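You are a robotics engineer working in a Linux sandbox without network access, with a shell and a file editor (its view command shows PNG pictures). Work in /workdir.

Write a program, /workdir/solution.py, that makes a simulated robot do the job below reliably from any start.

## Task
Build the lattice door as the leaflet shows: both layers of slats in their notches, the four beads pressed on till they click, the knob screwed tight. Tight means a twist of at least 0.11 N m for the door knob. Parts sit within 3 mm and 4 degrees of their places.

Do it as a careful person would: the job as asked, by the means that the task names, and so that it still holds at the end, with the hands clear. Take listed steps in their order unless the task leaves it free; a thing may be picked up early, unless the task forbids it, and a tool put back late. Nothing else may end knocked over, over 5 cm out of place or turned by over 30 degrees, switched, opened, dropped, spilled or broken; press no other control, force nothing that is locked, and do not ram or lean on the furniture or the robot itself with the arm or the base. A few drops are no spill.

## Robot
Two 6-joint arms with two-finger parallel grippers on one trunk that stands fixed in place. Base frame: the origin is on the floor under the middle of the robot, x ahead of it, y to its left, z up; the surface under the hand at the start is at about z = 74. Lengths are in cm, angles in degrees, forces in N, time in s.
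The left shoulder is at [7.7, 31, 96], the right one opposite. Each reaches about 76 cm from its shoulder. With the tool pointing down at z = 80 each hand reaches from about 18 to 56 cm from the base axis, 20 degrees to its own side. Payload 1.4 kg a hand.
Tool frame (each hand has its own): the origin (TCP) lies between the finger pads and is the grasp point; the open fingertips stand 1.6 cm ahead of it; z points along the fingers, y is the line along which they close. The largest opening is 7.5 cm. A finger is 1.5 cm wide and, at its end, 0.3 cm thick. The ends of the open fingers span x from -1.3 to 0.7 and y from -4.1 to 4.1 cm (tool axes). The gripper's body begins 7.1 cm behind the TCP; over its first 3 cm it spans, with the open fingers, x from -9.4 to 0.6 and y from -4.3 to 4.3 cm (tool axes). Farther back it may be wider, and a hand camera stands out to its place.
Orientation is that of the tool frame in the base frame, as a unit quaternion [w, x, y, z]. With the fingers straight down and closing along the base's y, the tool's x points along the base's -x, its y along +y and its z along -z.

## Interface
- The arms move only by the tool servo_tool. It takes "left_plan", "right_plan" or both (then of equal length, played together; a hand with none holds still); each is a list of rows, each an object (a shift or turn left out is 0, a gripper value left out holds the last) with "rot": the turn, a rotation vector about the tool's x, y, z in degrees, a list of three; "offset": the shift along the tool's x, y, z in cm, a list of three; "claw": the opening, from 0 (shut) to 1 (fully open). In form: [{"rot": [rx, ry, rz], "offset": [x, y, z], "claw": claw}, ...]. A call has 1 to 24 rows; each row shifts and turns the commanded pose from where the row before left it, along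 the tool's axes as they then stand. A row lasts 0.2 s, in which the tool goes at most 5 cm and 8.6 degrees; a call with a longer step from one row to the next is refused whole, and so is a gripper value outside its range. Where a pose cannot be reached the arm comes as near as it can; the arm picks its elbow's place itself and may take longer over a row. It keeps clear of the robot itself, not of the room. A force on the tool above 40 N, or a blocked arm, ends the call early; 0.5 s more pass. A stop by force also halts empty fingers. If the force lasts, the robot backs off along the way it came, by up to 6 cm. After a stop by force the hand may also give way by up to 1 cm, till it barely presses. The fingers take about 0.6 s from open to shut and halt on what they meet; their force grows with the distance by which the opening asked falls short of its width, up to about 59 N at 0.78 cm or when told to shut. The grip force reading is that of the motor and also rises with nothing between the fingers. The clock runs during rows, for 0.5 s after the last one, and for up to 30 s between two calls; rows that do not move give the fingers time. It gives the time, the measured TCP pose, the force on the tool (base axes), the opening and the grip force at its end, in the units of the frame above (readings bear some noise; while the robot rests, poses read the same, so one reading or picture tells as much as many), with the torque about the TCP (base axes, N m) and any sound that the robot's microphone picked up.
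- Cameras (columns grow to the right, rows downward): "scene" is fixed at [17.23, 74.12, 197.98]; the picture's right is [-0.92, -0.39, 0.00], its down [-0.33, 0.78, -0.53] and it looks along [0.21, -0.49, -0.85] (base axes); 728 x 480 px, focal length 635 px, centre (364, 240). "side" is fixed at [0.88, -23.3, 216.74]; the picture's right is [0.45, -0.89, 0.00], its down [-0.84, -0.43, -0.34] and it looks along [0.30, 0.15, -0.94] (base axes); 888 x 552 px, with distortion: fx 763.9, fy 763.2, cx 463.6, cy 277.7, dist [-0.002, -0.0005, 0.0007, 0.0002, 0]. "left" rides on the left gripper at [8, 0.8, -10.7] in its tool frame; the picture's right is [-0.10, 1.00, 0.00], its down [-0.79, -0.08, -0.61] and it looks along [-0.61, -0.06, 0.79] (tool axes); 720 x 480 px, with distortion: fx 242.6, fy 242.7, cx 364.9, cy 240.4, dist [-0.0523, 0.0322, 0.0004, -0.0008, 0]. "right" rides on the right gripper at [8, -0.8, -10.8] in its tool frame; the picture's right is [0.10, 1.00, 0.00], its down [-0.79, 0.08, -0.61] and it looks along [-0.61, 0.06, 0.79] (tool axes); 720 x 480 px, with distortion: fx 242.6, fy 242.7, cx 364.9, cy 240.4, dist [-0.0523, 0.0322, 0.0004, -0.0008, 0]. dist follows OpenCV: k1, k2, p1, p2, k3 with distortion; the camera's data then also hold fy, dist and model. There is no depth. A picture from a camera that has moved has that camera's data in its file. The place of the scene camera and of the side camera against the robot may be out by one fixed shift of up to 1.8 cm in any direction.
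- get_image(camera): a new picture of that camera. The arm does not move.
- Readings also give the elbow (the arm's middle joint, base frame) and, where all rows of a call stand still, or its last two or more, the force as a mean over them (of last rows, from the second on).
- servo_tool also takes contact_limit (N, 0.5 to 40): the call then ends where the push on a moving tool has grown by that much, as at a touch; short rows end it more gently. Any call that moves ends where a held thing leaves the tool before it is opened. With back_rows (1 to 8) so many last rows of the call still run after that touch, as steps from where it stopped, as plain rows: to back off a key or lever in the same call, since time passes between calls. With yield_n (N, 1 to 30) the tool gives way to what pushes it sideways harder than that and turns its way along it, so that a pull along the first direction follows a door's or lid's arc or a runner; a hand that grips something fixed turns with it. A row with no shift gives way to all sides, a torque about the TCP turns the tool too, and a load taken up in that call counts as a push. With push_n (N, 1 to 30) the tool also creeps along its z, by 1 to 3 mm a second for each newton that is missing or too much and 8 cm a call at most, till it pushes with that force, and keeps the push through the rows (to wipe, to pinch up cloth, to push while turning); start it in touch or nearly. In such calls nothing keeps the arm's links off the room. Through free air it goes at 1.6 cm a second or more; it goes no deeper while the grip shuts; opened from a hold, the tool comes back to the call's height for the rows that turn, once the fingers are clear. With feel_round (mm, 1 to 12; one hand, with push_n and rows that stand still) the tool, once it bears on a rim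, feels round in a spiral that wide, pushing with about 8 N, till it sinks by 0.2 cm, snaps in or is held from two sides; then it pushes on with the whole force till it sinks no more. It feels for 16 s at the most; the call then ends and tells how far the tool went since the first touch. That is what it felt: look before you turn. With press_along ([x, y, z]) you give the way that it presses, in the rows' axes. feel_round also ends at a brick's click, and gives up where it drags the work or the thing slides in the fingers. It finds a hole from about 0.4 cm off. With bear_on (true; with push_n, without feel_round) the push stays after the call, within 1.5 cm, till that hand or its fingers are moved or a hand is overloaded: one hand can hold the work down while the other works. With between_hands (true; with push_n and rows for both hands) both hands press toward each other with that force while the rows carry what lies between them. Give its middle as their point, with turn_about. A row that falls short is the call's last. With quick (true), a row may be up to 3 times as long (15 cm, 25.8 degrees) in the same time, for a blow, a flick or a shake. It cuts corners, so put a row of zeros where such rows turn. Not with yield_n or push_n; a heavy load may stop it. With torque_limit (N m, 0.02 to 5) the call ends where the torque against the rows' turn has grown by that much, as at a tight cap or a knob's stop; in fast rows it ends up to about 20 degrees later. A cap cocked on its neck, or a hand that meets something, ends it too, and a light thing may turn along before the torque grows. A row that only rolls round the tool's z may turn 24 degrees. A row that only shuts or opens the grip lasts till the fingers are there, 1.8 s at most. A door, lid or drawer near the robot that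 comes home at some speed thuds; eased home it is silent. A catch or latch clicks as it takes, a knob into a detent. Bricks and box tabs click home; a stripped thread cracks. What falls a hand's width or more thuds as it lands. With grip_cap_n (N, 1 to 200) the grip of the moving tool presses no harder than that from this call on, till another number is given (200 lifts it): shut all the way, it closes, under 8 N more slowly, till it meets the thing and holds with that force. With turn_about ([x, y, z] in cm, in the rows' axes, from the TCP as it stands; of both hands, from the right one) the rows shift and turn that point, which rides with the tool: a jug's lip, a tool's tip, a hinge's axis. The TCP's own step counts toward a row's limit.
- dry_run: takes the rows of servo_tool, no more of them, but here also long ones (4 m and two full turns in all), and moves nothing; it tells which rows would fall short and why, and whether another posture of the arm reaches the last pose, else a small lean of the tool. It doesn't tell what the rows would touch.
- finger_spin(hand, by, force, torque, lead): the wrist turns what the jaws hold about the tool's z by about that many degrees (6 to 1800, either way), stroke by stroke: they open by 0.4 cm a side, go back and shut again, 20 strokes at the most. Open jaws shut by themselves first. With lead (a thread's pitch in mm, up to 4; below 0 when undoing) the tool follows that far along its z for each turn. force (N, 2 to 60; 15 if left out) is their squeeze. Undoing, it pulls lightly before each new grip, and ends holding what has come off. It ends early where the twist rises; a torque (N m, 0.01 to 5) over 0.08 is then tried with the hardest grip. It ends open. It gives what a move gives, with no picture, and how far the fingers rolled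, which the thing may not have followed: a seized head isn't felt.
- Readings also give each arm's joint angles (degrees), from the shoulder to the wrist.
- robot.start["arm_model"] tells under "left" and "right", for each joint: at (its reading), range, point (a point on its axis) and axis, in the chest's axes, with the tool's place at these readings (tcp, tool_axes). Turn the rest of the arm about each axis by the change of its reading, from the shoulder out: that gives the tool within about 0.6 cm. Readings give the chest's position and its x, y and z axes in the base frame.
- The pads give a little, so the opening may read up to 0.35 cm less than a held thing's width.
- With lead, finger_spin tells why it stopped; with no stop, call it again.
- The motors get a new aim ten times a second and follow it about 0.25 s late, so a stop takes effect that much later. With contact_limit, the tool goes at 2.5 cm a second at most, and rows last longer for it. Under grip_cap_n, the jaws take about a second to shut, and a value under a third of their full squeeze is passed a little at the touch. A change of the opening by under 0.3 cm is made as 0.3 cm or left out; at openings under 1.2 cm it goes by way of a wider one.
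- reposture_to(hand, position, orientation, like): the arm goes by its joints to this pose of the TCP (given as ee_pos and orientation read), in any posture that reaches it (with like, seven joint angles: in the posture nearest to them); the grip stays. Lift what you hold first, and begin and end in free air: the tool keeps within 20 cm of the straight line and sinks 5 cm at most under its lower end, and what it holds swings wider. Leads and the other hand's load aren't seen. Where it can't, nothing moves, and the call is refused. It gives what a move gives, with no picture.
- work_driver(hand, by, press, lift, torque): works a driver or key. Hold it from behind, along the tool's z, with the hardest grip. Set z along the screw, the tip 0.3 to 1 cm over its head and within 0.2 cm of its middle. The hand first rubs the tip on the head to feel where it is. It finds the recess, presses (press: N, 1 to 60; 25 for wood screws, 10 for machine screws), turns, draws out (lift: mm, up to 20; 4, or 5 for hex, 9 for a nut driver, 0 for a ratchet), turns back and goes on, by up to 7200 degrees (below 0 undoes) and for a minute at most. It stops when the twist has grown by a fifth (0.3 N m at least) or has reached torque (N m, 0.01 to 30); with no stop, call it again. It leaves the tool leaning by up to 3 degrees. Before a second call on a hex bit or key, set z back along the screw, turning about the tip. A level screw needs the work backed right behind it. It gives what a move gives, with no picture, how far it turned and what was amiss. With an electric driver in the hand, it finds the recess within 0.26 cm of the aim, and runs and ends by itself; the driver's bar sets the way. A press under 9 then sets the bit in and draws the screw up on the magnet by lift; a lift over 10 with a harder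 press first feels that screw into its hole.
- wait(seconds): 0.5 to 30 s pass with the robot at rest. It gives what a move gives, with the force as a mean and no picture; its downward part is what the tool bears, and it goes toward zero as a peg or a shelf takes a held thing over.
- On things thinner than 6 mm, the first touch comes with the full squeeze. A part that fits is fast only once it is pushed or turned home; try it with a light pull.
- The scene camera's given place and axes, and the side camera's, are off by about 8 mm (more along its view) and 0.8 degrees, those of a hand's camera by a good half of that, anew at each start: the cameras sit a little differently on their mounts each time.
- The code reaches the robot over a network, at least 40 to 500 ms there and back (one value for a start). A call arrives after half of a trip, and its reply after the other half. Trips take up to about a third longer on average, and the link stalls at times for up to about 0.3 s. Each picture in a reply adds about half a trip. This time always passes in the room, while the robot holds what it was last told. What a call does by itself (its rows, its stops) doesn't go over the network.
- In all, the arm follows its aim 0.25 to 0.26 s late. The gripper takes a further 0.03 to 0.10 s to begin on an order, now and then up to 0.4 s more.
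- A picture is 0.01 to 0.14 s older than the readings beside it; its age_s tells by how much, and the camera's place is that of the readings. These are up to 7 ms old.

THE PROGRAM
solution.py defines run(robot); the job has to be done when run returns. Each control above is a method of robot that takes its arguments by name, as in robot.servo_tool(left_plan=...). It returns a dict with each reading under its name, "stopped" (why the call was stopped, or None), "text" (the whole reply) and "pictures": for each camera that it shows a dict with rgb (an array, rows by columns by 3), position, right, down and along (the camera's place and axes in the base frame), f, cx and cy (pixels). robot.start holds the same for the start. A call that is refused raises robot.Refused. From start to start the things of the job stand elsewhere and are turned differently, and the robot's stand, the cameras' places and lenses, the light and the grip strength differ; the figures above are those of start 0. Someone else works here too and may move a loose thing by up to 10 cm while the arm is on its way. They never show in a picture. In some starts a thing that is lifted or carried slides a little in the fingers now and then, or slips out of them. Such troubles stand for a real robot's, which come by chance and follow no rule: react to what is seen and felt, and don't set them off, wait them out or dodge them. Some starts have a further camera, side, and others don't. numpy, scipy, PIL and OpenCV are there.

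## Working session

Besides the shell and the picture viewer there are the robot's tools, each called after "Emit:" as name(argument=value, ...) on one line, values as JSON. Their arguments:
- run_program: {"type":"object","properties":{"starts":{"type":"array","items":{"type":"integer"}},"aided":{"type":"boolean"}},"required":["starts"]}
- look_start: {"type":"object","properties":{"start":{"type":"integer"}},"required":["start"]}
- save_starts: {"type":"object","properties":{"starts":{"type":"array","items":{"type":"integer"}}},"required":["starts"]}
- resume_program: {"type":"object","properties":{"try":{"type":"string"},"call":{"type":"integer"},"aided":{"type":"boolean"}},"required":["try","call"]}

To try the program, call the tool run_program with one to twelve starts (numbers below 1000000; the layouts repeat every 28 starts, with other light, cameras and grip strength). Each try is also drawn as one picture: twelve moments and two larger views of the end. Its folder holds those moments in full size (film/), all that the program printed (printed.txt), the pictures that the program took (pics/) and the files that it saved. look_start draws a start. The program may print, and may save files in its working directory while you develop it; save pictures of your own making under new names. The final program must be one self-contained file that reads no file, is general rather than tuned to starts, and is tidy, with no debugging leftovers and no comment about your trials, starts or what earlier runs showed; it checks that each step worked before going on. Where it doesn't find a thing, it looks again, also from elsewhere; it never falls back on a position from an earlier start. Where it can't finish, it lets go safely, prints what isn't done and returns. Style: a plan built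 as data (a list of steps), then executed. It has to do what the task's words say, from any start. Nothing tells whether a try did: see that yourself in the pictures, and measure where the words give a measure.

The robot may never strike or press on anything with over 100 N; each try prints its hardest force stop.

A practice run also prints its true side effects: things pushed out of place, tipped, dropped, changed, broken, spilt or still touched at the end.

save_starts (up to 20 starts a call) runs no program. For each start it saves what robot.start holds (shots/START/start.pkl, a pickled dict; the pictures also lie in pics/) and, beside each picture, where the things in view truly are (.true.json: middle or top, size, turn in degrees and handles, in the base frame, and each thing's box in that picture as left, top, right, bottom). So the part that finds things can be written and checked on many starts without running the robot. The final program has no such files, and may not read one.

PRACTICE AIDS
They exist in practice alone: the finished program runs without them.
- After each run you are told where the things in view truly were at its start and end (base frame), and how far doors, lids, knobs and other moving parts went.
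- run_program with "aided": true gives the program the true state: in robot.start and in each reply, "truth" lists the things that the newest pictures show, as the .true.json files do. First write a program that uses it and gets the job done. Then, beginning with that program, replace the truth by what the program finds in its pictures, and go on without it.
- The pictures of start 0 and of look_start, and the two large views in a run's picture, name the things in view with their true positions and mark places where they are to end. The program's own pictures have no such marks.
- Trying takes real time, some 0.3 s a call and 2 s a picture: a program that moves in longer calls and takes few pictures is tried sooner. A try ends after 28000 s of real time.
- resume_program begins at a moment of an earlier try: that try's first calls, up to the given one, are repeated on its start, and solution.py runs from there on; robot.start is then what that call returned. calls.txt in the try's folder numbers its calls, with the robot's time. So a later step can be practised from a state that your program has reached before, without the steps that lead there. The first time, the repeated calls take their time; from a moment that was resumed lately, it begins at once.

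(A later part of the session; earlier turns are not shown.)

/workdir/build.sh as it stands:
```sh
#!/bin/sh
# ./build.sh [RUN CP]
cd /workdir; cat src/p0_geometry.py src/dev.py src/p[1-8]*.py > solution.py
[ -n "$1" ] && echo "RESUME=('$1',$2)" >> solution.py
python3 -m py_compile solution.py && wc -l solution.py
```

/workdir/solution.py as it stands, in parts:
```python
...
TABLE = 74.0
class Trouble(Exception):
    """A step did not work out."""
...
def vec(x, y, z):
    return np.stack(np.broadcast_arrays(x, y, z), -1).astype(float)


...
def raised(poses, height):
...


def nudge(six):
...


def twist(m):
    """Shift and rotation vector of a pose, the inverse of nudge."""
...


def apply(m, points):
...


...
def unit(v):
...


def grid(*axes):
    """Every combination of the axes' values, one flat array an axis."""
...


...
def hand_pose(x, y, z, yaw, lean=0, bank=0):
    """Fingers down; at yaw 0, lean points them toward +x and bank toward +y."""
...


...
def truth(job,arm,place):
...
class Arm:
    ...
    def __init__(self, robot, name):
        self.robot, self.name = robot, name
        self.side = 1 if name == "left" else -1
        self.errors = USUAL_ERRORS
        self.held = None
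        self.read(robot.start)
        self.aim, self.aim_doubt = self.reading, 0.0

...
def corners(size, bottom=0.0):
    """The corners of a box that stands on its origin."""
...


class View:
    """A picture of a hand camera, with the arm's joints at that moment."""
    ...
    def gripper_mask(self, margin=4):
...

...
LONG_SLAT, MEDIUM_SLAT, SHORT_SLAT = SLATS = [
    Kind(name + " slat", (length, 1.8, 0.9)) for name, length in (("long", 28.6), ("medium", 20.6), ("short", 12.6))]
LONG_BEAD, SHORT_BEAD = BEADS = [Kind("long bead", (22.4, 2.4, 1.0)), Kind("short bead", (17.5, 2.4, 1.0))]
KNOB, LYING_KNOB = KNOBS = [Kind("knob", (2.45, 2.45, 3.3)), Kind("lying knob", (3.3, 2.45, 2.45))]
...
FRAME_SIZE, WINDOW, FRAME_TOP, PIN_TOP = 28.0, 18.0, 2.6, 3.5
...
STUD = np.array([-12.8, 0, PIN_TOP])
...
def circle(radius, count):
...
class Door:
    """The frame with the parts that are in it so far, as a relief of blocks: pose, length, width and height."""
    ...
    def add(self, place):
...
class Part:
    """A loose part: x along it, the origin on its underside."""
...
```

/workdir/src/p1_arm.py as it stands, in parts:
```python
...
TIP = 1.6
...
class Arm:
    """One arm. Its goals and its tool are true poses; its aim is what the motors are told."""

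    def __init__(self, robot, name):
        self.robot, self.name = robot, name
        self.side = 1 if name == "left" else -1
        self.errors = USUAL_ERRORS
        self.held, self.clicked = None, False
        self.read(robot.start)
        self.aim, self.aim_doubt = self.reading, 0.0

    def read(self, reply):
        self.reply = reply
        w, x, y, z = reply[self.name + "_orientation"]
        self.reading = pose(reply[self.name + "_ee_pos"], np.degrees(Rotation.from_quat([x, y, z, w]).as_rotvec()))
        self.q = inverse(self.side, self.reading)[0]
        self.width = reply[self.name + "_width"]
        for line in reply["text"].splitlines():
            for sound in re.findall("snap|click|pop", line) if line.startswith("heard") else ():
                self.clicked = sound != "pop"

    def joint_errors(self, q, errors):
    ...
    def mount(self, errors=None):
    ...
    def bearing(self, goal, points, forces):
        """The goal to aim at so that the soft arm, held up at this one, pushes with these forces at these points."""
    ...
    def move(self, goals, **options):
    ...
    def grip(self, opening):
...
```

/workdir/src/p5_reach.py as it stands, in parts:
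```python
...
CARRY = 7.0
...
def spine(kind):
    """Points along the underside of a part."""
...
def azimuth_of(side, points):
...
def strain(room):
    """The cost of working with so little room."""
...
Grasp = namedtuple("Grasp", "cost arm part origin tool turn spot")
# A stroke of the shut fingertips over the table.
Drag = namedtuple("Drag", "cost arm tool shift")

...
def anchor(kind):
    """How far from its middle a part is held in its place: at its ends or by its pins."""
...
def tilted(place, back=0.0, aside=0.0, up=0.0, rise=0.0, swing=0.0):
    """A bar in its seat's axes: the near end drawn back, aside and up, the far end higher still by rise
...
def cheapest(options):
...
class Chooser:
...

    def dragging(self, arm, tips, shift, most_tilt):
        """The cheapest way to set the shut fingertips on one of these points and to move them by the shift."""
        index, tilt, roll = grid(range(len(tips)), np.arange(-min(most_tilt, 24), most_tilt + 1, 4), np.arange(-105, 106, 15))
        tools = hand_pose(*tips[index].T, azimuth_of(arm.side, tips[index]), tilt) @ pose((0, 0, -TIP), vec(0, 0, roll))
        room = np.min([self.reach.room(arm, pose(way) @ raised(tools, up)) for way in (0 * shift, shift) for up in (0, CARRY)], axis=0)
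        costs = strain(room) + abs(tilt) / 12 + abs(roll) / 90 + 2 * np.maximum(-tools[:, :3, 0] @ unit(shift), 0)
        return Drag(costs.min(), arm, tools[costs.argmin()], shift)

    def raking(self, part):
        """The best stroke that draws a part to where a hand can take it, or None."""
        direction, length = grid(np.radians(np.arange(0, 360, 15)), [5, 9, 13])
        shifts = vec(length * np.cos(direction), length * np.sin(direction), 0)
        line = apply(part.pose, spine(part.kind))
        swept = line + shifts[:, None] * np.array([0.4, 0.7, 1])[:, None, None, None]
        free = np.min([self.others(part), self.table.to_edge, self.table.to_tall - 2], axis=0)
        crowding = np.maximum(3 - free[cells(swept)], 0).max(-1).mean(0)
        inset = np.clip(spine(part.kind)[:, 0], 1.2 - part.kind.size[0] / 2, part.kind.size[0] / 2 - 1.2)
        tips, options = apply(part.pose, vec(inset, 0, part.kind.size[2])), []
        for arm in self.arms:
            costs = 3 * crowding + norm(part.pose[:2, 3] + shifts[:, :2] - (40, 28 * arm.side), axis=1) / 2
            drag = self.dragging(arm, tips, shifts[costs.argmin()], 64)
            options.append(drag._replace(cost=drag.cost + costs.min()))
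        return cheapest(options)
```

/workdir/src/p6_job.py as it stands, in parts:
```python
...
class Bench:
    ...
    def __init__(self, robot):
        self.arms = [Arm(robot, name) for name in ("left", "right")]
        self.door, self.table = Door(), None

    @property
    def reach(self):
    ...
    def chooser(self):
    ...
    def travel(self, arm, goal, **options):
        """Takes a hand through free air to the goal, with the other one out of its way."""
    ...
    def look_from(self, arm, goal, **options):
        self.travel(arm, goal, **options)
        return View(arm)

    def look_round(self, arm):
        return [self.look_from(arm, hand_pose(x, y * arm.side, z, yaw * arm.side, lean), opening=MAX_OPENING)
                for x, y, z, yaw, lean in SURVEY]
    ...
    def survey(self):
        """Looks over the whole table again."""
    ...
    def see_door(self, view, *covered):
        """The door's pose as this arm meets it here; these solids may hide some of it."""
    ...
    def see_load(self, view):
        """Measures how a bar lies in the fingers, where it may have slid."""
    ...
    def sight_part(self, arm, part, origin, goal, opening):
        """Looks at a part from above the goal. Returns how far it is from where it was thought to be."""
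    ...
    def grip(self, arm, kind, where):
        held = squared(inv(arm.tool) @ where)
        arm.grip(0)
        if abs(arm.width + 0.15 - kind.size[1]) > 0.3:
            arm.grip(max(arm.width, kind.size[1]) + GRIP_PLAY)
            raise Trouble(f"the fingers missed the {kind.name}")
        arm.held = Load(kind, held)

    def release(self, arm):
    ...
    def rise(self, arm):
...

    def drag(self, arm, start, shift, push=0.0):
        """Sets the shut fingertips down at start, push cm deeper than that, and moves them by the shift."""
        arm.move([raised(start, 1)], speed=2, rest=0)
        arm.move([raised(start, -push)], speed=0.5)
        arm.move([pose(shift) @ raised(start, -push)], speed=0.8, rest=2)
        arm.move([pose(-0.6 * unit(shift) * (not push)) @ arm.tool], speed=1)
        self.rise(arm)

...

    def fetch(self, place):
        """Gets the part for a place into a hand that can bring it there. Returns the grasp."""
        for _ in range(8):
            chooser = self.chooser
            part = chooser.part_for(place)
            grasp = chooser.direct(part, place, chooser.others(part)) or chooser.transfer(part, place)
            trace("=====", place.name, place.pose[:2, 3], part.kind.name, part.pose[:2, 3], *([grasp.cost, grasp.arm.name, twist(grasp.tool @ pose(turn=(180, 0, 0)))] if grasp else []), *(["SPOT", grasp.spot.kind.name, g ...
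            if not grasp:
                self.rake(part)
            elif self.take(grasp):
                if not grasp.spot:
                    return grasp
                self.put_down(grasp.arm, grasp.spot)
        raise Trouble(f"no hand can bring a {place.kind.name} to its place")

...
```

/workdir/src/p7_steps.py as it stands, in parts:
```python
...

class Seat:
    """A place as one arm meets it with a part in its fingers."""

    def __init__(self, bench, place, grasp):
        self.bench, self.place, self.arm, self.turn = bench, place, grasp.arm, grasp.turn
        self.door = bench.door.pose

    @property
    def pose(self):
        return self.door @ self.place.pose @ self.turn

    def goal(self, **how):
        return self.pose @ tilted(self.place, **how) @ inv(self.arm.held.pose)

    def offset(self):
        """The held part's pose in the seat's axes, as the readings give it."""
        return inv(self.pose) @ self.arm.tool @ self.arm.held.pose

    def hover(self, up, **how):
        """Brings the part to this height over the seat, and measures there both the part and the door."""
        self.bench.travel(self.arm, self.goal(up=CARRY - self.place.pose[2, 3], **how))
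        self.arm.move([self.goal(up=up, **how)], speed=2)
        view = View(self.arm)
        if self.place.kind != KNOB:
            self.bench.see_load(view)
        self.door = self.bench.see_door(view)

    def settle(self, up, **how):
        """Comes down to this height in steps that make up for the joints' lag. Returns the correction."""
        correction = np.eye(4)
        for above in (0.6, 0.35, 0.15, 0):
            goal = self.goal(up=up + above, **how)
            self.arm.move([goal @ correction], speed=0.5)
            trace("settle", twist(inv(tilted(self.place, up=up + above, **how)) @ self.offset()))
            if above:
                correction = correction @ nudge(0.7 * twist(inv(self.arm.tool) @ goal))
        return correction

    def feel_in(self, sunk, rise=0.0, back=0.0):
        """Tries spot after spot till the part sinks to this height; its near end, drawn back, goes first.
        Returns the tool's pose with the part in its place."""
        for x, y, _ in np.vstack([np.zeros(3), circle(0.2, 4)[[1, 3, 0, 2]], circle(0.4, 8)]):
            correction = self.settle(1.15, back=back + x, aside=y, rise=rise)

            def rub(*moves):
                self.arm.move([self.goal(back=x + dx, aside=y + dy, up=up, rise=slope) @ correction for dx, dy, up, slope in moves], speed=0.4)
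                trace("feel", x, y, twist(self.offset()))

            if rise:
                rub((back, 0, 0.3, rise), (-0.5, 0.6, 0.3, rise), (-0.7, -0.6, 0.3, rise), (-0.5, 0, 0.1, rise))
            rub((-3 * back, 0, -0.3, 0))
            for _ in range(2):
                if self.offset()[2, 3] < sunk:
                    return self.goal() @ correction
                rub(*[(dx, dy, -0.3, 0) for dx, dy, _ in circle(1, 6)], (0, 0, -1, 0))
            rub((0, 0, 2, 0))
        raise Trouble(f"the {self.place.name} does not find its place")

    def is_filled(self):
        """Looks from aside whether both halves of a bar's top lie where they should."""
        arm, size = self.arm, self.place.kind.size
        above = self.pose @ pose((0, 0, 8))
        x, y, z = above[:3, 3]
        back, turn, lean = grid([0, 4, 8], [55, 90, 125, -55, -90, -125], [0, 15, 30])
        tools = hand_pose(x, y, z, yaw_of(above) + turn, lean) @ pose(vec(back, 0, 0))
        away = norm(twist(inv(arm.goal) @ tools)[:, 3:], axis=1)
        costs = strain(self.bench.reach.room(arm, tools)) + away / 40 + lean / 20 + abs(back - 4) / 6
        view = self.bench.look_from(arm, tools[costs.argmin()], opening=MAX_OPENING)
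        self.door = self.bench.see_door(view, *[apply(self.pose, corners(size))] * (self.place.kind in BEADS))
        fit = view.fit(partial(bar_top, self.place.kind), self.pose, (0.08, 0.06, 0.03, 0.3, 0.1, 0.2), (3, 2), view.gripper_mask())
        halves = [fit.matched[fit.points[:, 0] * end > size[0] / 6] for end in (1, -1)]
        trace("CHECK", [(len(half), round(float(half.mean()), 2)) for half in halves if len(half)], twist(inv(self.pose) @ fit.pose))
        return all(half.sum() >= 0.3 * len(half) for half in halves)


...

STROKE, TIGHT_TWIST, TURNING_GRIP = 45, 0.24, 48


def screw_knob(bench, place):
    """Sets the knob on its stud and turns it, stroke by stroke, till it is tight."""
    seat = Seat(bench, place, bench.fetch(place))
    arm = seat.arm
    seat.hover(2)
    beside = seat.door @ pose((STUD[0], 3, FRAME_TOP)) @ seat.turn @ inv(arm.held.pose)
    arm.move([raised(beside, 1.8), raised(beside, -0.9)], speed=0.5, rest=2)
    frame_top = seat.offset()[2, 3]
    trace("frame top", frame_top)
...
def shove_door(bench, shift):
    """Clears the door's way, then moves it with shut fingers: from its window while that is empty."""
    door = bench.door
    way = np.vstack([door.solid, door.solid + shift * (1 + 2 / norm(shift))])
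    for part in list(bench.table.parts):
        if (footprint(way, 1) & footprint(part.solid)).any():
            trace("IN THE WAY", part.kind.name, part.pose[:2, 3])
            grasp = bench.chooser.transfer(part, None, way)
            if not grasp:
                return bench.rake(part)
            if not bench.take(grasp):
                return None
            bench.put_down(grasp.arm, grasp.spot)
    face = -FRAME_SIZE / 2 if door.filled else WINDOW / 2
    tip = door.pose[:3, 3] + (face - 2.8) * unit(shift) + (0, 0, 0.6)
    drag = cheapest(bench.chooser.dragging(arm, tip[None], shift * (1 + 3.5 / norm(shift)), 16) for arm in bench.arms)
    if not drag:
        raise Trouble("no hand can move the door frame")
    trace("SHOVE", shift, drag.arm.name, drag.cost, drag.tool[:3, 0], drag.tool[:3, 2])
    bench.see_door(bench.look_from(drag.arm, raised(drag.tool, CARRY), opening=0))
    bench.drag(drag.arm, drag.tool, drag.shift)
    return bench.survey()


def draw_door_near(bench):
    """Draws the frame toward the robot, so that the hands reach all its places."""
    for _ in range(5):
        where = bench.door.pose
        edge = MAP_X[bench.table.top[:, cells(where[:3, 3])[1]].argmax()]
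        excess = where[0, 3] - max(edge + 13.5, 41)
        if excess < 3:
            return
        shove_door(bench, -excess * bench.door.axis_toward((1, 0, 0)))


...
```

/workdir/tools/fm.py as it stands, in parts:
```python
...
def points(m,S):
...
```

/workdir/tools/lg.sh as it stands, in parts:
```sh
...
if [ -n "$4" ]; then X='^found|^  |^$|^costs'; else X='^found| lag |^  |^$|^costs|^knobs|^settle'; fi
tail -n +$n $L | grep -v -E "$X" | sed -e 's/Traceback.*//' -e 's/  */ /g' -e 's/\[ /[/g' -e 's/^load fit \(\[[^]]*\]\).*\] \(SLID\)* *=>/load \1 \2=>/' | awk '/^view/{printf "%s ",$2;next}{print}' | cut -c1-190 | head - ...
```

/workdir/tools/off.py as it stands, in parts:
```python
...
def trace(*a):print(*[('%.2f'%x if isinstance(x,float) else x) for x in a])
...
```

```bash
cd /workdir; python3 - <<'E'
def sub(path, old, new, count=1):
    s=open(path).read(); assert old in s, (path, old[:60]); open(path,'w').write(s.replace(old,new,count))
def between(path,a,b,new):
    s=open(path).read(); i=s.index(a); j=s.index(b,i) if b else len(s); open(path,'w').write(s[:i]+new+s[j:])
p='src/p1_arm.py'
sub(p,'''    def __init__(self, robot, name):
        self.robot, self.name = robot, name''','''    def __init__(self, robot, name, sounds):
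        self.robot, self.name, self.sounds = robot, name, sounds''')
sub(p,'self.held, self.clicked = None, False','self.held = None')
sub(p,'''        for line in reply["text"].splitlines():
            for sound in re.findall("snap|click|pop", line) if line.startswith("heard") else ():
                self.clicked = sound != "pop"
''','''        self.sounds += re.findall("snap|click|pop", " ".join(re.findall("heard.*", reply["text"])))
''')
p='src/p5_reach.py'
between(p,'    def dragging(self','    def raking','''    def outlook(self, arm, points, direction):
        """The pose from which a hand's camera sees these points best, slanting from this direction."""
        middle = points.mean(0)
        x, y, z, yaw, lean = grid(np.arange(-18, 13, 3), np.arange(-15, 16, 3), TABLE + np.array([9, 13, 17]),
                                  np.arange(-90, 91, 30), [-15, 0, 15, 30])
        tools = hand_pose(middle[0] + x, middle[1] + y, z, azimuth_of(arm.side, middle) + yaw, lean)
        cameras = tools @ arm.mount()
        seen, rays = apply(inv(cameras), points), cameras[:, None, :3, 3] - points
        across, down = (seen[..., i] / np.maximum(seen[..., 2], 0.5) for i in (0, 1))
        clear = (abs(across) < 1.3) & (abs(down) < 0.85) & ((down < -0.15) | (abs(across) > 0.35 + 0.9 * down))
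        slant = (rays @ direction / rays[..., 2]).mean(1)
        turn = norm(twist(inv(arm.goal) @ tools)[:, 3:], axis=1)
        costs = strain(self.reach.room(arm, tools)) + 40 * (1 - clear.mean(1)) + 8 * abs(slant - 0.6) + norm(rays, axis=-1).max(1) / 4 + turn / 60
        trace("outlook", costs.min(), clear[costs.argmin()].mean(), slant[costs.argmin()], turn[costs.argmin()])
        return tools[costs.argmin()]

    def touching(self, arm, tips, shift, most_tilt):
        """The cheapest way to set the shut fingertips on one of these points and to move them by the shift."""
        index, tilt, roll = grid(range(len(tips)), np.arange(-min(most_tilt, 24), most_tilt + 1, 4), np.arange(-105, 106, 15))
        tools = hand_pose(*tips[index].T, azimuth_of(arm.side, tips[index]), tilt) @ pose((0, 0, -TIP), vec(0, 0, roll))
        room = np.min([self.reach.room(arm, pose(way) @ raised(tools, up)) for way in (0 * shift, shift) for up in (0, CARRY)], axis=0)
        costs = strain(room) + abs(tilt - 8) / 12 + abs(roll) / 90 + 2 * np.maximum(-tools[:, :3, 0] @ shift / (norm(shift) + 1), 0)
        return Touch(costs.min(), arm, tools[costs.argmin()], shift)

''')
sub(p,'drag = self.dragging(arm, tips, shifts[costs.argmin()], 64)\n            options.append(drag._replace(cost=drag.cost + costs.min()))','touch = self.touching(arm, tips, shifts[costs.argmin()], 64)\n            options.append(touch._replace(cost=touch.cost + costs.min()))')
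sub(p,'''# A stroke of the shut fingertips over the table.
Drag = namedtuple("Drag", "cost arm tool shift")''','''# Where the shut fingertips come down, and how they move on from there.
Touch = namedtuple("Touch", "cost arm tool shift")''')
p='src/p6_job.py'
sub(p,'''        self.arms = [Arm(robot, name) for name in ("left", "right")]
        self.door, self.table = Door(), None
''','''        self.sounds = []
        self.arms = [Arm(robot, name, self.sounds) for name in ("left", "right")]
        self.door, self.table = Door(), None
        self.unfinished = None
        self.fallen = None

    @property
    def clicked(self):
        return self.sounds[-1:] in (["snap"], ["click"])
''')
between(p,'    def drag(self','    def fetch','''    def drag(self, arm, start, shift, force):
        """Sets the shut fingertips down at start and moves them by the shift, pushing with the force."""
        arm.move([raised(start, 1)], speed=2, rest=0)
        way = pose(np.linspace(0, 1, int(norm(shift)) + 2)[:, None] * shift) @ start
        pushes = [arm.bearing(tool, apply(tool, [(0, 0, TIP)]), force * (1 if index else np.array([0, 0, 1]))) for index, tool in enumerate(way)]
        arm.move([start] + pushes, speed=0.9, rest=2)
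        arm.move([pose(-0.15 * force) @ arm.tool], speed=1)
        self.rise(arm)

    def rake(self, part):
        """Draws a part that no hand can take over the table, with the fingertips on its top."""
        touch = self.chooser.raking(part)
        if not touch:
            raise Trouble(f"the {part.kind.name} is out of reach")
        trace("RAKE", touch.arm.name, touch.cost, touch.tool[:3, 3], touch.tool[:3, 2], touch.shift)
        change = self.sight_part(touch.arm, part, part.pose, touch.tool, 0)
        tip = apply(touch.tool, (0, 0, TIP))
        self.drag(touch.arm, pose(apply(change, tip) - tip) @ touch.tool, touch.shift, 1.5 * unit(touch.shift) - (0, 0, 4))
        self.survey()

''')
p='src/p7_steps.py'
between(p,'class Seat','STROKE, TIGHT','''class Seat:
    """A place as one arm meets it with a part in its fingers. A bar's near end is its +x end."""

    def __init__(self, bench, place):
        self.bench, self.place, self.grasp = bench, place, bench.fetch(place)
        self.arm, self.correction = self.grasp.arm, np.eye(4)
        self.door = bench.door.pose

    @property
    def pose(self):
        return self.door @ self.place.pose @ self.grasp.turn

    def ends(self, where):
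        return apply(where, vec(np.array([1, -1]) * anchor(self.place.kind), 0, 0))

    def misses(self):
        """How far the near and the far end are from their places, as the readings give it."""
        return self.ends(inv(self.pose) @ self.arm.tool @ self.arm.held.pose) - self.ends(np.eye(4))

    def goal(self, **how):
        return self.pose @ tilted(self.place, **how) @ inv(self.arm.held.pose)

    def pushing(self, near=(0, 0, 0), far=0.0, **how):
        """The goal at which the near end pushes with this force, and the far end down with that."""
        forces = [self.pose[:3, :3] @ near, (0, 0, -far)]
        return self.arm.bearing(self.goal(**how) @ self.correction, self.ends(self.pose @ tilted(self.place, **how)), forces)

    def hover(self, up, **how):
        """Brings the part to this height over the seat, and measures there both the part and the door."""
        self.bench.travel(self.arm, self.goal(up=CARRY - self.place.pose[2, 3], **how))
        self.arm.move([self.goal(up=up, **how)], speed=2)
        view = View(self.arm)
        if self.place.kind != KNOB:
            self.bench.see_load(view)
        self.door = self.bench.see_door(view)

    def settle(self, up, **how):
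        """Comes down to this height in steps that make up for the joints' lag."""
        self.correction = np.eye(4)
        for above in (0.6, 0.35, 0.15, 0):
            goal = self.goal(up=up + above, **how)
            self.arm.move([goal @ self.correction], speed=0.5)
            if above:
                self.correction = self.correction @ nudge(0.7 * twist(inv(self.arm.tool) @ goal))
        trace("settled", (self.misses() - self.ends(tilted(self.place, up=up, **how)) + self.ends(np.eye(4))).ravel())

    def drop_far_end(self, near, rim, sunk):
        """Bears the far end down on its rim and sways it till it drops in. Returns whether the bar is down."""
        for widest in (2, 3.5):
            swings = np.interp(range(21), [0, 5, 15, 20], [0, widest, -widest, 0])
            self.arm.move([self.pushing(near, 2, rise=rim)], speed=0.5)
            trace("far on rim", self.misses().ravel())
            self.arm.move([self.pushing(near, 2, rise=rim, swing=swing) for swing in swings] + [self.pushing((0, 0, -2), 1.5)], speed=0.5)
            trace("far swayed", widest, self.misses().ravel())
            if self.misses()[:, 2].max() < sunk or self.bench.clicked:
                return True
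        return False

    def let_go(self):
        self.arm.move([self.pushing((0, 0, -0.5), 0.5)], speed=0.5, rest=0)
        self.bench.unfinished = self
        self.bench.release(self.arm)
        self.bench.rise(self.arm)

    def is_filled(self):
        """Looks from both sides whether both ends of a bar's top lie where they should."""
        kind, shares = self.place.kind, []
        self.door = self.bench.door.pose
        for side in (1, -1):
            outlook = self.bench.chooser.outlook(self.arm, apply(self.pose, spine(kind)), side * self.pose[:3, 1])
            view = self.bench.look_from(self.arm, outlook)
            self.door = self.bench.see_door(view)
            fit = view.fit(partial(bar_top, kind), self.pose, (0.08, 0.06, 0.03, 0.3, 0.1, 0.2), (3, 2), view.gripper_mask())
            ends = [fit.matched[fit.points[:, 0] * end > kind.size[0] / 6] for end in (1, -1)]
            shares += [end.mean() for end in ends if len(end) > 15]
            trace("CHECK", [(len(half), round(float(half.mean()), 2)) for half in ends if len(half)], apply(inv(self.pose) @ fit.pose, self.ends(np.eye(4))).ravel() - self.ends(np.eye(4)).ravel())
        return min(shares, default=0) > 0.45

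    def take_back(self):
        """Takes a part that does not lie as it should off the door."""
        kind, goal = self.place.kind, self.pose @ self.grasp.tool
        self.bench.travel(self.arm, raised(goal, CARRY - 1), opening=kind.size[1] + 1.6)
        self.arm.move([goal], speed=1)
        self.bench.unfinished, self.bench.fallen = None, Part(kind, self.pose)
        self.bench.grip(self.arm, kind, self.pose)
        self.bench.fallen = None
        self.bench.rise(self.arm)
        self.bench.see_load(View(self.arm))

    def finish(self):
        truth(self.bench, self.arm, self.place)
        self.bench.unfinished = None
        self.bench.door.add(self.place)


def insert_slat(seat):
    """Slides a slat's near end along its notch's outer wall into the notch, then drops the far end into the other."""
    place, arm = seat.place, seat.arm
    depth = FRAME_TOP - place.pose[2, 3]
    back, outward = (3.3, 0) if place.kind == LONG_SLAT else (0.9, seat.grasp.turn[1, 1])
    ready, low = dict(back=back, aside=-0.45 * outward, rise=1.6), dict(up=depth - 0.75, rise=1.6)
    for _ in range(3):
        seat.hover(depth + 1.0, **ready)
        seat.settle(depth + 0.25, **ready)
        arm.move([seat.pushing(up=low["up"], **ready), seat.pushing((0, 1.6 * outward, 0), back=0.7 * back, **low)]
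                 + [seat.pushing((2, outward + sway, 0), **low) for sway in (0.5, -0.5, -outward)], speed=0.5)
        along, _, up = seat.misses()[0]
        trace("near end", seat.misses().ravel())
        if along > -0.4 and up < depth - 0.35 and seat.drop_far_end((1.5, 0, -2), depth, 0.45):
            return seat.let_go()
        arm.move([seat.pushing(up=depth + 1.0, rise=1.0)], speed=0.7)
    raise Trouble(f"the {place.name} does not drop into its notches")


def lay_slat(bench, place):
    if not bench.unfinished:
        insert_slat(Seat(bench, place))
    seat = bench.unfinished
    if not seat.is_filled():
        truth(bench, seat.arm, place)
        seat.take_back()
        raise Trouble(f"the {place.name} does not lie in its notches")
    seat.finish()


# Where a hole is tried, round the spot at which its pin or stud was seen.
SEARCH = np.vstack([np.zeros(3), circle(0.2, 4), circle(0.4, 8)])[:, :2]


def thread_bead(seat):
    """Rubs a bead's near hole onto its pin, then drops the far hole onto the other."""
    arm, pin = seat.arm, PIN_TOP - FRAME_TOP
    back = 0.12 * (seat.place.kind == SHORT_BEAD)
    seat.bench.sounds.clear()
    seat.hover(2, rise=0.7)
    for x, y in SEARCH:
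        seat.settle(pin + 0.3, back=back + x, aside=y, rise=0.7)
        rubs = [(0, 0, back), (0.5, 1.3, 0), (0.5, -1.3, 0), (-0.5, 1, 0), (-0.5, -1, 0), (0, 0, 0)]
        arm.move([seat.pushing((ahead + 4 * back, aside, -1.8), back=x + short, aside=y, up=pin - 0.2, rise=0.7) for ahead, aside, short in rubs], speed=0.4)
        trace("near pin", x, y, seat.misses().ravel())
        if seat.drop_far_end((4 * back, 0, -2), pin - 0.3, 0.5):
            return seat.let_go()
        arm.move([seat.pushing(up=2)], speed=0.5)
    raise Trouble(f"the {seat.place.name} does not find its pins")


def press_home(bench, place, along):
    """Presses on a bead with the shut fingertips, harder and harder till it clicks."""
    bead = bench.door.pose @ place.pose
    tip = apply(bead, [(along, 0, place.kind.size[2])])
    touch = cheapest(bench.chooser.touching(arm, tip, np.zeros(3), 40) for arm in bench.arms)
    if not touch:
        return
    view = bench.look_from(touch.arm, raised(touch.tool, 4.5), opening=0)
    arm, tool = touch.arm, bench.see_door(view, apply(bead, corners(place.kind.size))) @ place.pose @ inv(bead) @ touch.tool
    arm.move([raised(tool, 1)], speed=2, rest=0)
    for force in (3, 10, 15, 20, 24, 28, 32):
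        had_clicked = bench.clicked
        arm.move([arm.bearing(tool, apply(tool, [(0, 0, TIP)]), (0, 0, -force))], speed=0.6, rest=2)
        trace("press", force, twist(inv(tool) @ arm.tool), arm.reply[arm.name + "_ft_force"], bench.sounds)
        if had_clicked:
            break
    arm.move([raised(tool, 1)], speed=1.5)
    bench.rise(arm)


def press_bead(bench, place):
    if not bench.unfinished:
        thread_bead(Seat(bench, place))
    seat = bench.unfinished
    for along in (0, 5, -5):
        press_home(bench, place, along)
        if bench.clicked:
            return seat.finish()
    seat.door = bench.door.pose
    seat.take_back()
    raise Trouble(f"the {place.name} does not click")


''')
between(p,'def screw_knob','    def arc','''def set_knob(seat):
    """Feels for the frame's top, then tries spot after spot till the knob sinks onto its stud.
    Returns the tool's pose there."""
    arm = seat.arm
    seat.hover(2)
    beside = seat.door @ pose((STUD[0], 3, FRAME_TOP)) @ seat.grasp.turn @ inv(arm.held.pose)
    arm.move([raised(beside, 1.8), raised(beside, -0.9)], speed=0.5, rest=2)
    sunk = seat.misses()[:, 2].mean() + 0.72
    trace("frame top", sunk - .72)
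    arm.move([raised(beside, 2), seat.goal(up=2)], speed=1)
    for x, y in SEARCH:
        seat.settle(1.15, back=x, aside=y)
        stirring = [(dx, dy, -0.3) for dx, dy, _ in circle(1, 6)] + [(0, 0, -1)]
        for rubs in ([(0, 0, -0.3)], stirring, stirring):
            arm.move([seat.pushing(back=x + dx, aside=y + dy, up=up) for dx, dy, up in rubs], speed=0.4)
            trace("feel", x, y, seat.misses().mean(0))
            if seat.misses()[:, 2].mean() < sunk:
                over = seat.pushing()
                over[:3, 3] = arm.tool[:3, 3]
                return over
        arm.move([seat.pushing(up=2)], speed=0.4)
    raise Trouble("the knob does not find its stud")


def screw_knob(bench, place):
    """Sets the knob on its stud and turns it, stroke by stroke, till it is tight."""
    seat = Seat(bench, place)
    arm, over = seat.arm, set_knob(seat)
    truth(bench, arm, place)
    arm.held = None

''')
sub(p,'''    View(arm)
    truth(bench, arm, place)
    bench.door.add(place)
''','''    seat.finish()
''')
between(p,'    drag = cheapest(bench.chooser.dragging','def draw_door_near','''    touch = cheapest(bench.chooser.touching(arm, tip[None], shift * (1 + 2 / norm(shift)), 16) for arm in bench.arms)
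    if not touch:
        raise Trouble("no hand can move the door frame")
    trace("SHOVE", shift, touch.arm.name, touch.cost, touch.tool[:3, 0], touch.tool[:3, 2])
    bench.see_door(bench.look_from(touch.arm, raised(touch.tool, CARRY), opening=0))
    bench.drag(touch.arm, touch.tool, touch.shift, 3 * unit(shift))
    return bench.survey()


''')
sub(p,'edge + 13.5','edge + 12.5')
sub('src/p6_job.py','''        arm.grip(0)
''','''        arm.grip(0)
''')
E
grep -n "class FakeArm" -A3 tools/off.py >/dev/null; ./build.sh 026_start14 13; grep -E "CHECKPOINT" runs/026_start14/log.txt | tr '\n' ';'; python3 -m pyflakes solution.py 2>/dev/null | head
```

```text
1734 solution.py
CHECKPOINT 0 call 49 t 80.40;CHECKPOINT 1 call 127 t 214.70;CHECKPOINT 2 call 148 t 253.80;CHECKPOINT 3 call 168 t 284.60;CHECKPOINT 4 call 189 t 320.40;CHECKPOINT 5 call 210 t 355.20;CHECKPOINT 6 call 231 t 392.70;CHECKPOINT 7 call 251 t 422.80;CHECKPOINT 8 call 273 t 462.20;CHECKPOINT 9 call 294 t 499.10;CHECKPOINT 10 call 315 t 538.80;CHECKPOINT 11 call 349 t 605.50;CHECKPOINT 12 call 416 t 752.20;CHECKPOINT 13 call 443 t 798.50;CHECKPOINT 14 call 974 t 2013.00;CHECKPOINT 15 call 1000 t 2056.70;CHECKPOINT 16 call 1000 t 2056.70;CHECKPOINT 17 call 1160 t 2384.50;
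```

```bash
cd /workdir; ./build.sh
```

```text
1733 solution.py
```

Emit:
run_program(starts=[14,2], aided=true)

```text
start 14: the program ran to its end; ended at 1405 s after 726 calls; force stops 0; side effects: none; picture: runs/028_start14/film.png
truly, at the start (base frame, cm): door frame middle [44.1, -3.7, 75.8], turned -88.0 degrees; long slat middle [43.0, 14.5, 74.4], turned 0.0 degrees; medium slat middle [41.7, 19.9, 74.4], turned 1.0 degrees; medium slat middle [44.0, 23.5, 74.4], turned 0.0 degrees; short slat middle [35.5, 28.2, 74.4], turned -4.0 degrees; short slat middle [65.2, 38.0, 74.4], turned -173.0 degrees; long slat middle [47.5, -23.3, 74.4], turned -7.0 degrees; medium slat middle [39.9, -30.3, 74.4], turned -8.0 degrees; medium slat middle [52.6, -56.5, 74.4], turned 174.0 degrees; short slat middle [35.5, -43.5, 74.4], turned 69.0 degrees; short slat middle [26.0, -17.1, 74.4], turned -94.0 degrees; long bead middle [43.0, 33.0, 74.5], turned 0.0 degrees; short bead middle [35.0, 49.5, 74.5], turned 62.0 degrees; long bead middle [63.8, -34.6, 74.5], turned 171.0 degrees; short bead middle [58.7, -44.3, 74.5], turned -84.0 degrees; door knob middle [46.2, 38.3, 75.2], turned 160.0 degrees
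truly, at the end (base frame, cm): door frame middle [41.8, -3.4, 75.8], turned -89.0 degrees; long slat middle [41.7, -3.1, 75.2], turned -44.0 degrees; medium slat middle [38.8, -0.3, 76.1], turned 46.0 degrees; medium slat middle [44.5, -0.2, 75.2], turned -44.0 degrees; short slat middle [47.3, 2.8, 75.2], turned -44.0 degrees; short slat middle [47.6, -8.6, 76.1], turned -134.0 degrees; long slat middle [41.8, -3.1, 76.1], turned 46.0 degrees; medium slat middle [39.0, -6.0, 75.2], turned -44.0 degrees; medium slat middle [44.7, -5.9, 76.1], turned -134.0 degrees; short slat middle [36.3, -8.9, 75.2], turned 136.0 degrees; short slat middle [36.0, 2.5, 76.1], turned -134.0 degrees; long bead middle [31.8, -3.3, 77.1], turned -89.0 degrees; short bead middle [41.6, 6.9, 77.1], turned 92.0 degrees; long bead middle [51.8, -2.8, 77.1], turned -89.0 degrees; short bead middle [42.0, -13.1, 77.1], turned -89.0 degrees; door knob middle [41.5, 9.7, 78.3], turned 85.0 degrees
press on one short bead: stopped in row 5 (left hand): the held thing left the tool; the commanded pose is now the measured one
The lattice door is built.

start 2: the program ran to its end; ended at 1563 s after 893 calls; force stops 0; side effects: lattice knob on the floor; picture: runs/028_start2/film.png
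truly, at the start (base frame, cm): door frame middle [51.7, 1.9, 75.8], turned 91.0 degrees; long slat middle [36.3, 32.4, 74.4], turned 82.0 degrees; medium slat middle [52.3, 20.9, 74.4], turned 3.0 degrees; medium slat middle [66.4, 25.4, 74.4], turned 179.0 degrees; short slat middle [48.6, 56.3, 74.4], turned -149.0 degrees; short slat middle [49.8, 31.9, 74.4], turned -15.0 degrees; long slat middle [51.8, -17.2, 74.4], turned 2.0 degrees; medium slat middle [46.7, -23.4, 74.4], turned 3.0 degrees; medium slat middle [55.9, -28.6, 74.4], turned 0.0 degrees; short slat middle [54.6, -33.3, 74.4], turned 1.0 degrees; short slat middle [44.6, -45.4, 74.4], turned -152.0 degrees; long bead middle [53.2, 37.2, 74.5], turned 1.0 degrees; short bead middle [62.6, 42.9, 74.5], turned -84.0 degrees; long bead middle [56.4, -37.5, 74.5], turned 0.0 degrees; short bead middle [63.4, -47.9, 74.5], turned -50.0 degrees; door knob middle [43.8, 43.2, 75.2], turned 126.0 degrees
truly, at the end (base frame, cm): door frame middle [43.8, 1.4, 75.8], turned 92.0 degrees; long slat middle [43.8, 1.1, 75.2], turned -43.0 degrees; medium slat middle [46.6, 4.0, 75.2], turned -43.0 degrees; medium slat middle [40.8, 3.8, 76.1], turned -133.0 degrees; short slat middle [49.3, 6.9, 75.2], turned 137.0 degrees; short slat middle [37.9, 6.5, 76.1], turned 46.0 degrees; long slat middle [43.7, 1.1, 76.1], turned 47.0 degrees; medium slat middle [41.0, -1.8, 75.2], turned -43.0 degrees; medium slat middle [46.7, -1.6, 76.1], turned 47.0 degrees; short slat middle [49.6, -4.4, 76.1], turned 47.0 degrees; short slat middle [38.2, -4.7, 75.2], turned 137.0 degrees; long bead middle [53.8, 1.4, 77.1], turned -89.0 degrees; short bead middle [43.5, 11.1, 77.1], turned -88.0 degrees; long bead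 middle [33.8, 0.8, 77.1], turned 92.0 degrees; short bead middle [44.1, -8.9, 77.1], turned -89.0 degrees; door knob middle [24.4, 37.4, 1.2], turned 11.0 degrees
lay one upper medium slat: stopped in row 8 (right hand): the held thing left the tool; the commanded pose is now the measured one
press on one long bead: stopped in row 6 (left hand): the arm was blocked (hand on something outside); the commanded pose is now the measured one
screw the knob tight: stopped in row 6 (left hand): the held thing left the tool; the commanded pose is now the measured one
screw the knob tight: no hand can bring a knob to its place
screw the knob tight: stopped in row 6 (left hand): the held thing left the tool; the commanded pose is now the measured one
screw the knob tight: stopped in row 6 (left hand): the held thing left the tool; the commanded pose is now the measured one
screw the knob tight: no knob is to be seen
screw the knob tight: no knob is to be seen
Not done: screw the knob tight
```

```bash
cd /workdir; for r in 028_start14 028_start2; do grep -E "^(=====|near end|far swayed|CHECK \[|TRUTH|TROUBLE)" runs/$r/log.txt | sed -e 's/  */ /g' -e 's/\[ /[/g' -e 's/ yaw.*z \[/ z[/' -e 's/ frame.*//' -e 's/Traceback.*//' | cut -c1-110 | awk '/^=====/{printf "\n%s %s %s:",$2,$3,$(NF-6);next}{printf " %s",$0}' | sed -e 's/near end/N/g' -e 's/far swayed/F/g' -e 's/CHECK/C/g' -e 's/TRUTH [a-z ]*/T/g' | head -12; done
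```

```text
lower long [7.41: N [0.08 0.04 0.74 0.12 0.1 2.15] F 2 [0.09 0.03 -0.14 0.09 -0.01 -0.21] C [(50, 0.8), (50, 0.84)] [0.03 0.06 -0.07 0.03 0.03 -0.08] C [(50, 0.7), (50, 0.88)] [-0.02 0.09 -0.09 -0.02 0.04 -0.11] T[-0.03 -0.1 -0.05] z[74.8, 75.7]
lower medium [3.41: N [0.07 -0.15 0.92 0.13 -0.17 2.52] F 2 [0.04 -0.04 -0.25 0.04 0.01 -0.05] C [(50, 0.86), (50, 0.96)] [0.01 -0.02 -0.12 0.01 -0.04 -0.14] C [(50, 0.78), (50, 0.92)] [0.03 0.08 -0.11 0.03 0.06 -0.11] T[-0.11 -0.14 -0.05] z[74.8, 75.7]
lower medium [3.41: N [0.24 0.05 0.93 0.28 0.01 2.28] F 2 [-0. 0.07 -0.21 -0. 0.11 0.06] C [(50, 0.8), (50, 0.88)] [-0.03 -0.07 -0.06 -0.03 -0.1 -0.06] C [(50, 0.62), (50, 1.0)] [-0.03 0.03 -0.06 -0.03 -0.07 -0.06] T[-0.11 -0.01 -0.05] z[74.8, 75.7]
lower short [-0.39: N [-0.16 -0.16 0.88 -0.04 -0.15 2.6 ] F 2 [-0.09 0.01 -0.33 -0.09 0.07 -0.18] C [(50, 0.58), (50, 0.84)] [0.1 -0.07 -0.06 0.1 -0.04 -0.07] C [(50, 0.66), (50, 0.82)] [0.07 -0.02 -0.11 0.07 0. -0.11] T[0.11 -0.04 -0.05] z[74.8, 75.7]
lower short [-0.59: N [0.23 0.04 1.05 0.31 0.02 2.5 ] F 2 [-0.08 0.11 -0.18 -0.08 0.13 -0.12] C [(50, 0.7), (50, 0.76)] [-0.07 -0. -0.11 -0.07 -0.04 -0.11] C [(50, 0.54), (50, 1.0)] [0.02 0.03 -0.04 0.02 0.03 -0.04] T[-0.04 0.09 -0.05] z[74.8, 75.7]
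upper long [7.41: N [0.11 0.09 -0.18 0.15 0. 1.31] F 2 [0.04 -0.01 -0.11 0.04 -0.14 -0.05] C [(50, 0.92), (50, 0.96)] [0.03 0.05 -0.07 0.03 0.11 -0.05] C [(50, 0.9), (50, 1.0)] [0.01 0.07 -0.09 0.01 0.06 -0.09] T[-0.03 -0.04 -0.05] z[75.7, 76.6]
upper medium [3.41: N [0.1 -0.13 0.26 0.15 -0.06 1.72] F 2 [-0.21 -0.09 -0.24 -0.21 -0.18 0.1 ] C [(50, 0.92), (50, 1.0)] [-0.03 -0.1 -0.05 -0.03 -0.04 -0.08] C [(50, 1.0), (50, 1.0)] [0.02 -0.04 -0.1 0.02 -0.03 -0.1 ] T[-0.03 0.06 -0.05] z[75.7, 76.6]
upper medium [3.51: N [-0.06 0.07 -0.05 0.01 0.13 1.66] F 2 [-0.07 -0.13 -0.3 -0.07 -0.16 -0.13] C [(50, 0.62), (50, 0.98)] [0. -0.09 -0.07 0. 0.01 -0.06] C [(50, 0.98), (50, 1.0)] [0.04 -0.01 -0.11 0.04 0.06 -0.09] T[0.09 -0.07 -0.05] z[75.7, 76.6]
upper short [-0.59: N [-0.04 -0.08 -0.1 0.05 -0.1 1.38] F 2 [-0.04 -0.03 0.02 -0.04 -0.07 -0.06] C [(50, 0.98), (50, 0.98)] [-0.06 -0.06 -0.1 -0.06 -0.04 -0.1 ] C [(50, 1.0), (50, 1.0)] [-0.07 0.02 -0.06 -0.07 0.03 -0.06] T[0.04 0.09 -0.05] z[75.7, 76.6]
upper short -0.:
upper short [-0.59: N [0.01 0.24 -0.12 0.11 0.22 1.43] F 2 [-0.09 0.06 0.01 -0.09 0.01 0.05] C [(50, 0.88), (50, 1.0)] [-0.07 0.03 -0.07 -0.07 -0.02 -0.05] C [(50, 1.0), (50, 1.0)] [-0.05 0.06 -0.07 -0.05 0.02 -0.08] T[0.09 0.04 -0.05] z[75.7, 76.6]

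lower long [7.41: N [0.1 0.02 0.87 0.14 0.19 2.22] F 2 [0.06 0.1 -0.19 0.06 0.09 -0.2 ] C [(50, 0.82), (49, 0.9)] [0.05 0. -0.11 0.05 0.03 -0.11] C [(50, 0.7), (50, 0.84)] [0.03 0.04 -0.11 0.03 0.07 -0.11] T[0.05 0.11 -0.05] z[74.8, 75.7]
lower medium [3.41: N [0.23 0.11 0.76 0.27 0.04 2. ] F 2 [-0.1 0.11 -0.23 -0.1 0.12 -0.03] C [(50, 0.78), (50, 0.9)] [0.04 -0.03 -0.08 0.04 -0.11 -0.08] C [(50, 0.58), (50, 0.98)] [0.07 0. -0.02 0.07 -0.07 -0.03] T[-0.03 0.01 -0.05] z[74.8, 75.7]
lower medium [3.41: N [0.07 -0.05 0.76 0.12 -0.09 2.26] F 2 [-0. 0.06 -0.22 -0. 0.1 -0.1 ] C [(50, 0.86), (50, 0.94)] [-0.09 -0.09 -0.1 -0.09 0.02 -0.12] C [(50, 0.7), (50, 0.88)] [0.04 -0.08 -0.08 0.04 -0.01 -0.04] T[0.1 -0.01 -0.05] z[74.8, 75.7]
lower short [-0.59: N [0.12 0.11 0.78 0.2 0.12 2.23] F 2 [-0.15 0.16 -0.26 -0.15 0.16 -0.11] C [(50, 0.76), (50, 0.86)] [0.05 -0.07 -0.1 0.05 -0.05 -0.11] C [(50, 0.52), (50, 1.0)] [0.03 0. -0.06 0.03 -0.01 -0.06] T[-0.03 -0.03 -0.05] z[74.8, 75.7]
lower short [-0.39: N [0.03 -0.12 0.61 0.13 -0.09 2.19] F 2 [0.05 0.04 -0.27 0.06 0.08 -0.25] C [(50, 0.8), (50, 0.92)] [0.12 -0.02 -0.02 0.12 -0.02 -0. ] C [(50, 0.54), (50, 0.74)] [0. -0.04 -0.08 0. -0.02 -0.08] T[-0.12 0.03 -0.05] z[74.8, 75.7]
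upper long [7.41: N [0.06 -0.03 -0. 0.11 -0.03 1.56] F 2 [0.05 -0.07 -0.13 0.06 0.11 -0.14] C [(44, 0.89), (50, 0.92)] [0.06 -0.07 -0.1 0.06 -0.08 -0.09] C [(50, 0.88), (49, 0.98)] [0.03 0.01 -0.11 0.03 -0.05 -0.11] T[0.04 -0.12 -0.05] z[75.7, 76.6]
upper medium [3.41: TROUBLE lay one upper medium slat ], **how))
upper medium [3.41: N [0.09 0.1 -0.02 0.14 0.13 1.43] F 2 [-0.02 -0.14 -0.07 -0.02 -0.11 -0.04] C [(50, 0.8), (50, 0.94)] [-0.03 -0.04 -0.11 -0.03 0. -0.09] C [(50, 1.0), (50, 1.0)] [-0.02 0.11 -0.14 -0.02 0.06 -0.13] T[-0.03 -0.08 -0.05] z[75.7, 76.6]
upper medium [4.51: N [-0.07 0. -0.02 -0. -0.02 1.67] F 2 [-0.09 -0.02 -0.33 -0.09 -0.1 -0.14] C [(50, 1.0), (50, 1.0)] [-0.02 -0.03 -0.06 -0.02 0.02 -0.09] C [(50, 0.92), (50, 0.94)] [0.05 0.06 -0.1 0.05 0.03 -0.09] T[-0.04 0.08 -0.05] z[75.7, 76.6]
upper short [-0.39: N [-0.03 0.18 -0.23 0.06 0.16 1.3 ] F 2 [-0.02 -0.12 -0.24 -0.02 -0.13 -0.25] C [(50, 0.8), (50, 1.0)] [-0.02 -0.05 -0.12 -0.02 -0.09 -0.11] C [(50, 1.0), (50, 1.0)] [-0.07 0.05 -0.07 -0.07 0.02 -0.09] T[-0.03 -0.12 -0.05] z[75.7, 76.6]
upper short [-0.59: N [0.11 -0.01 -0.03 0.2 0.02 1.47] F 2 [-0.14 -0.02 -0.29 -0.14 -0.06 -0.07] C [(50, 1.0), (50, 1.0)] [-0.02 -0.05 -0.08 -0.02 0.01 -0.12] C [(50, 1.0), (50, 0.88)] [0.05 0.02 -0.07 0.05 0.06 -0.06] T[-0.05 0.04 -0.05] z[75.7, 76.6]
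```

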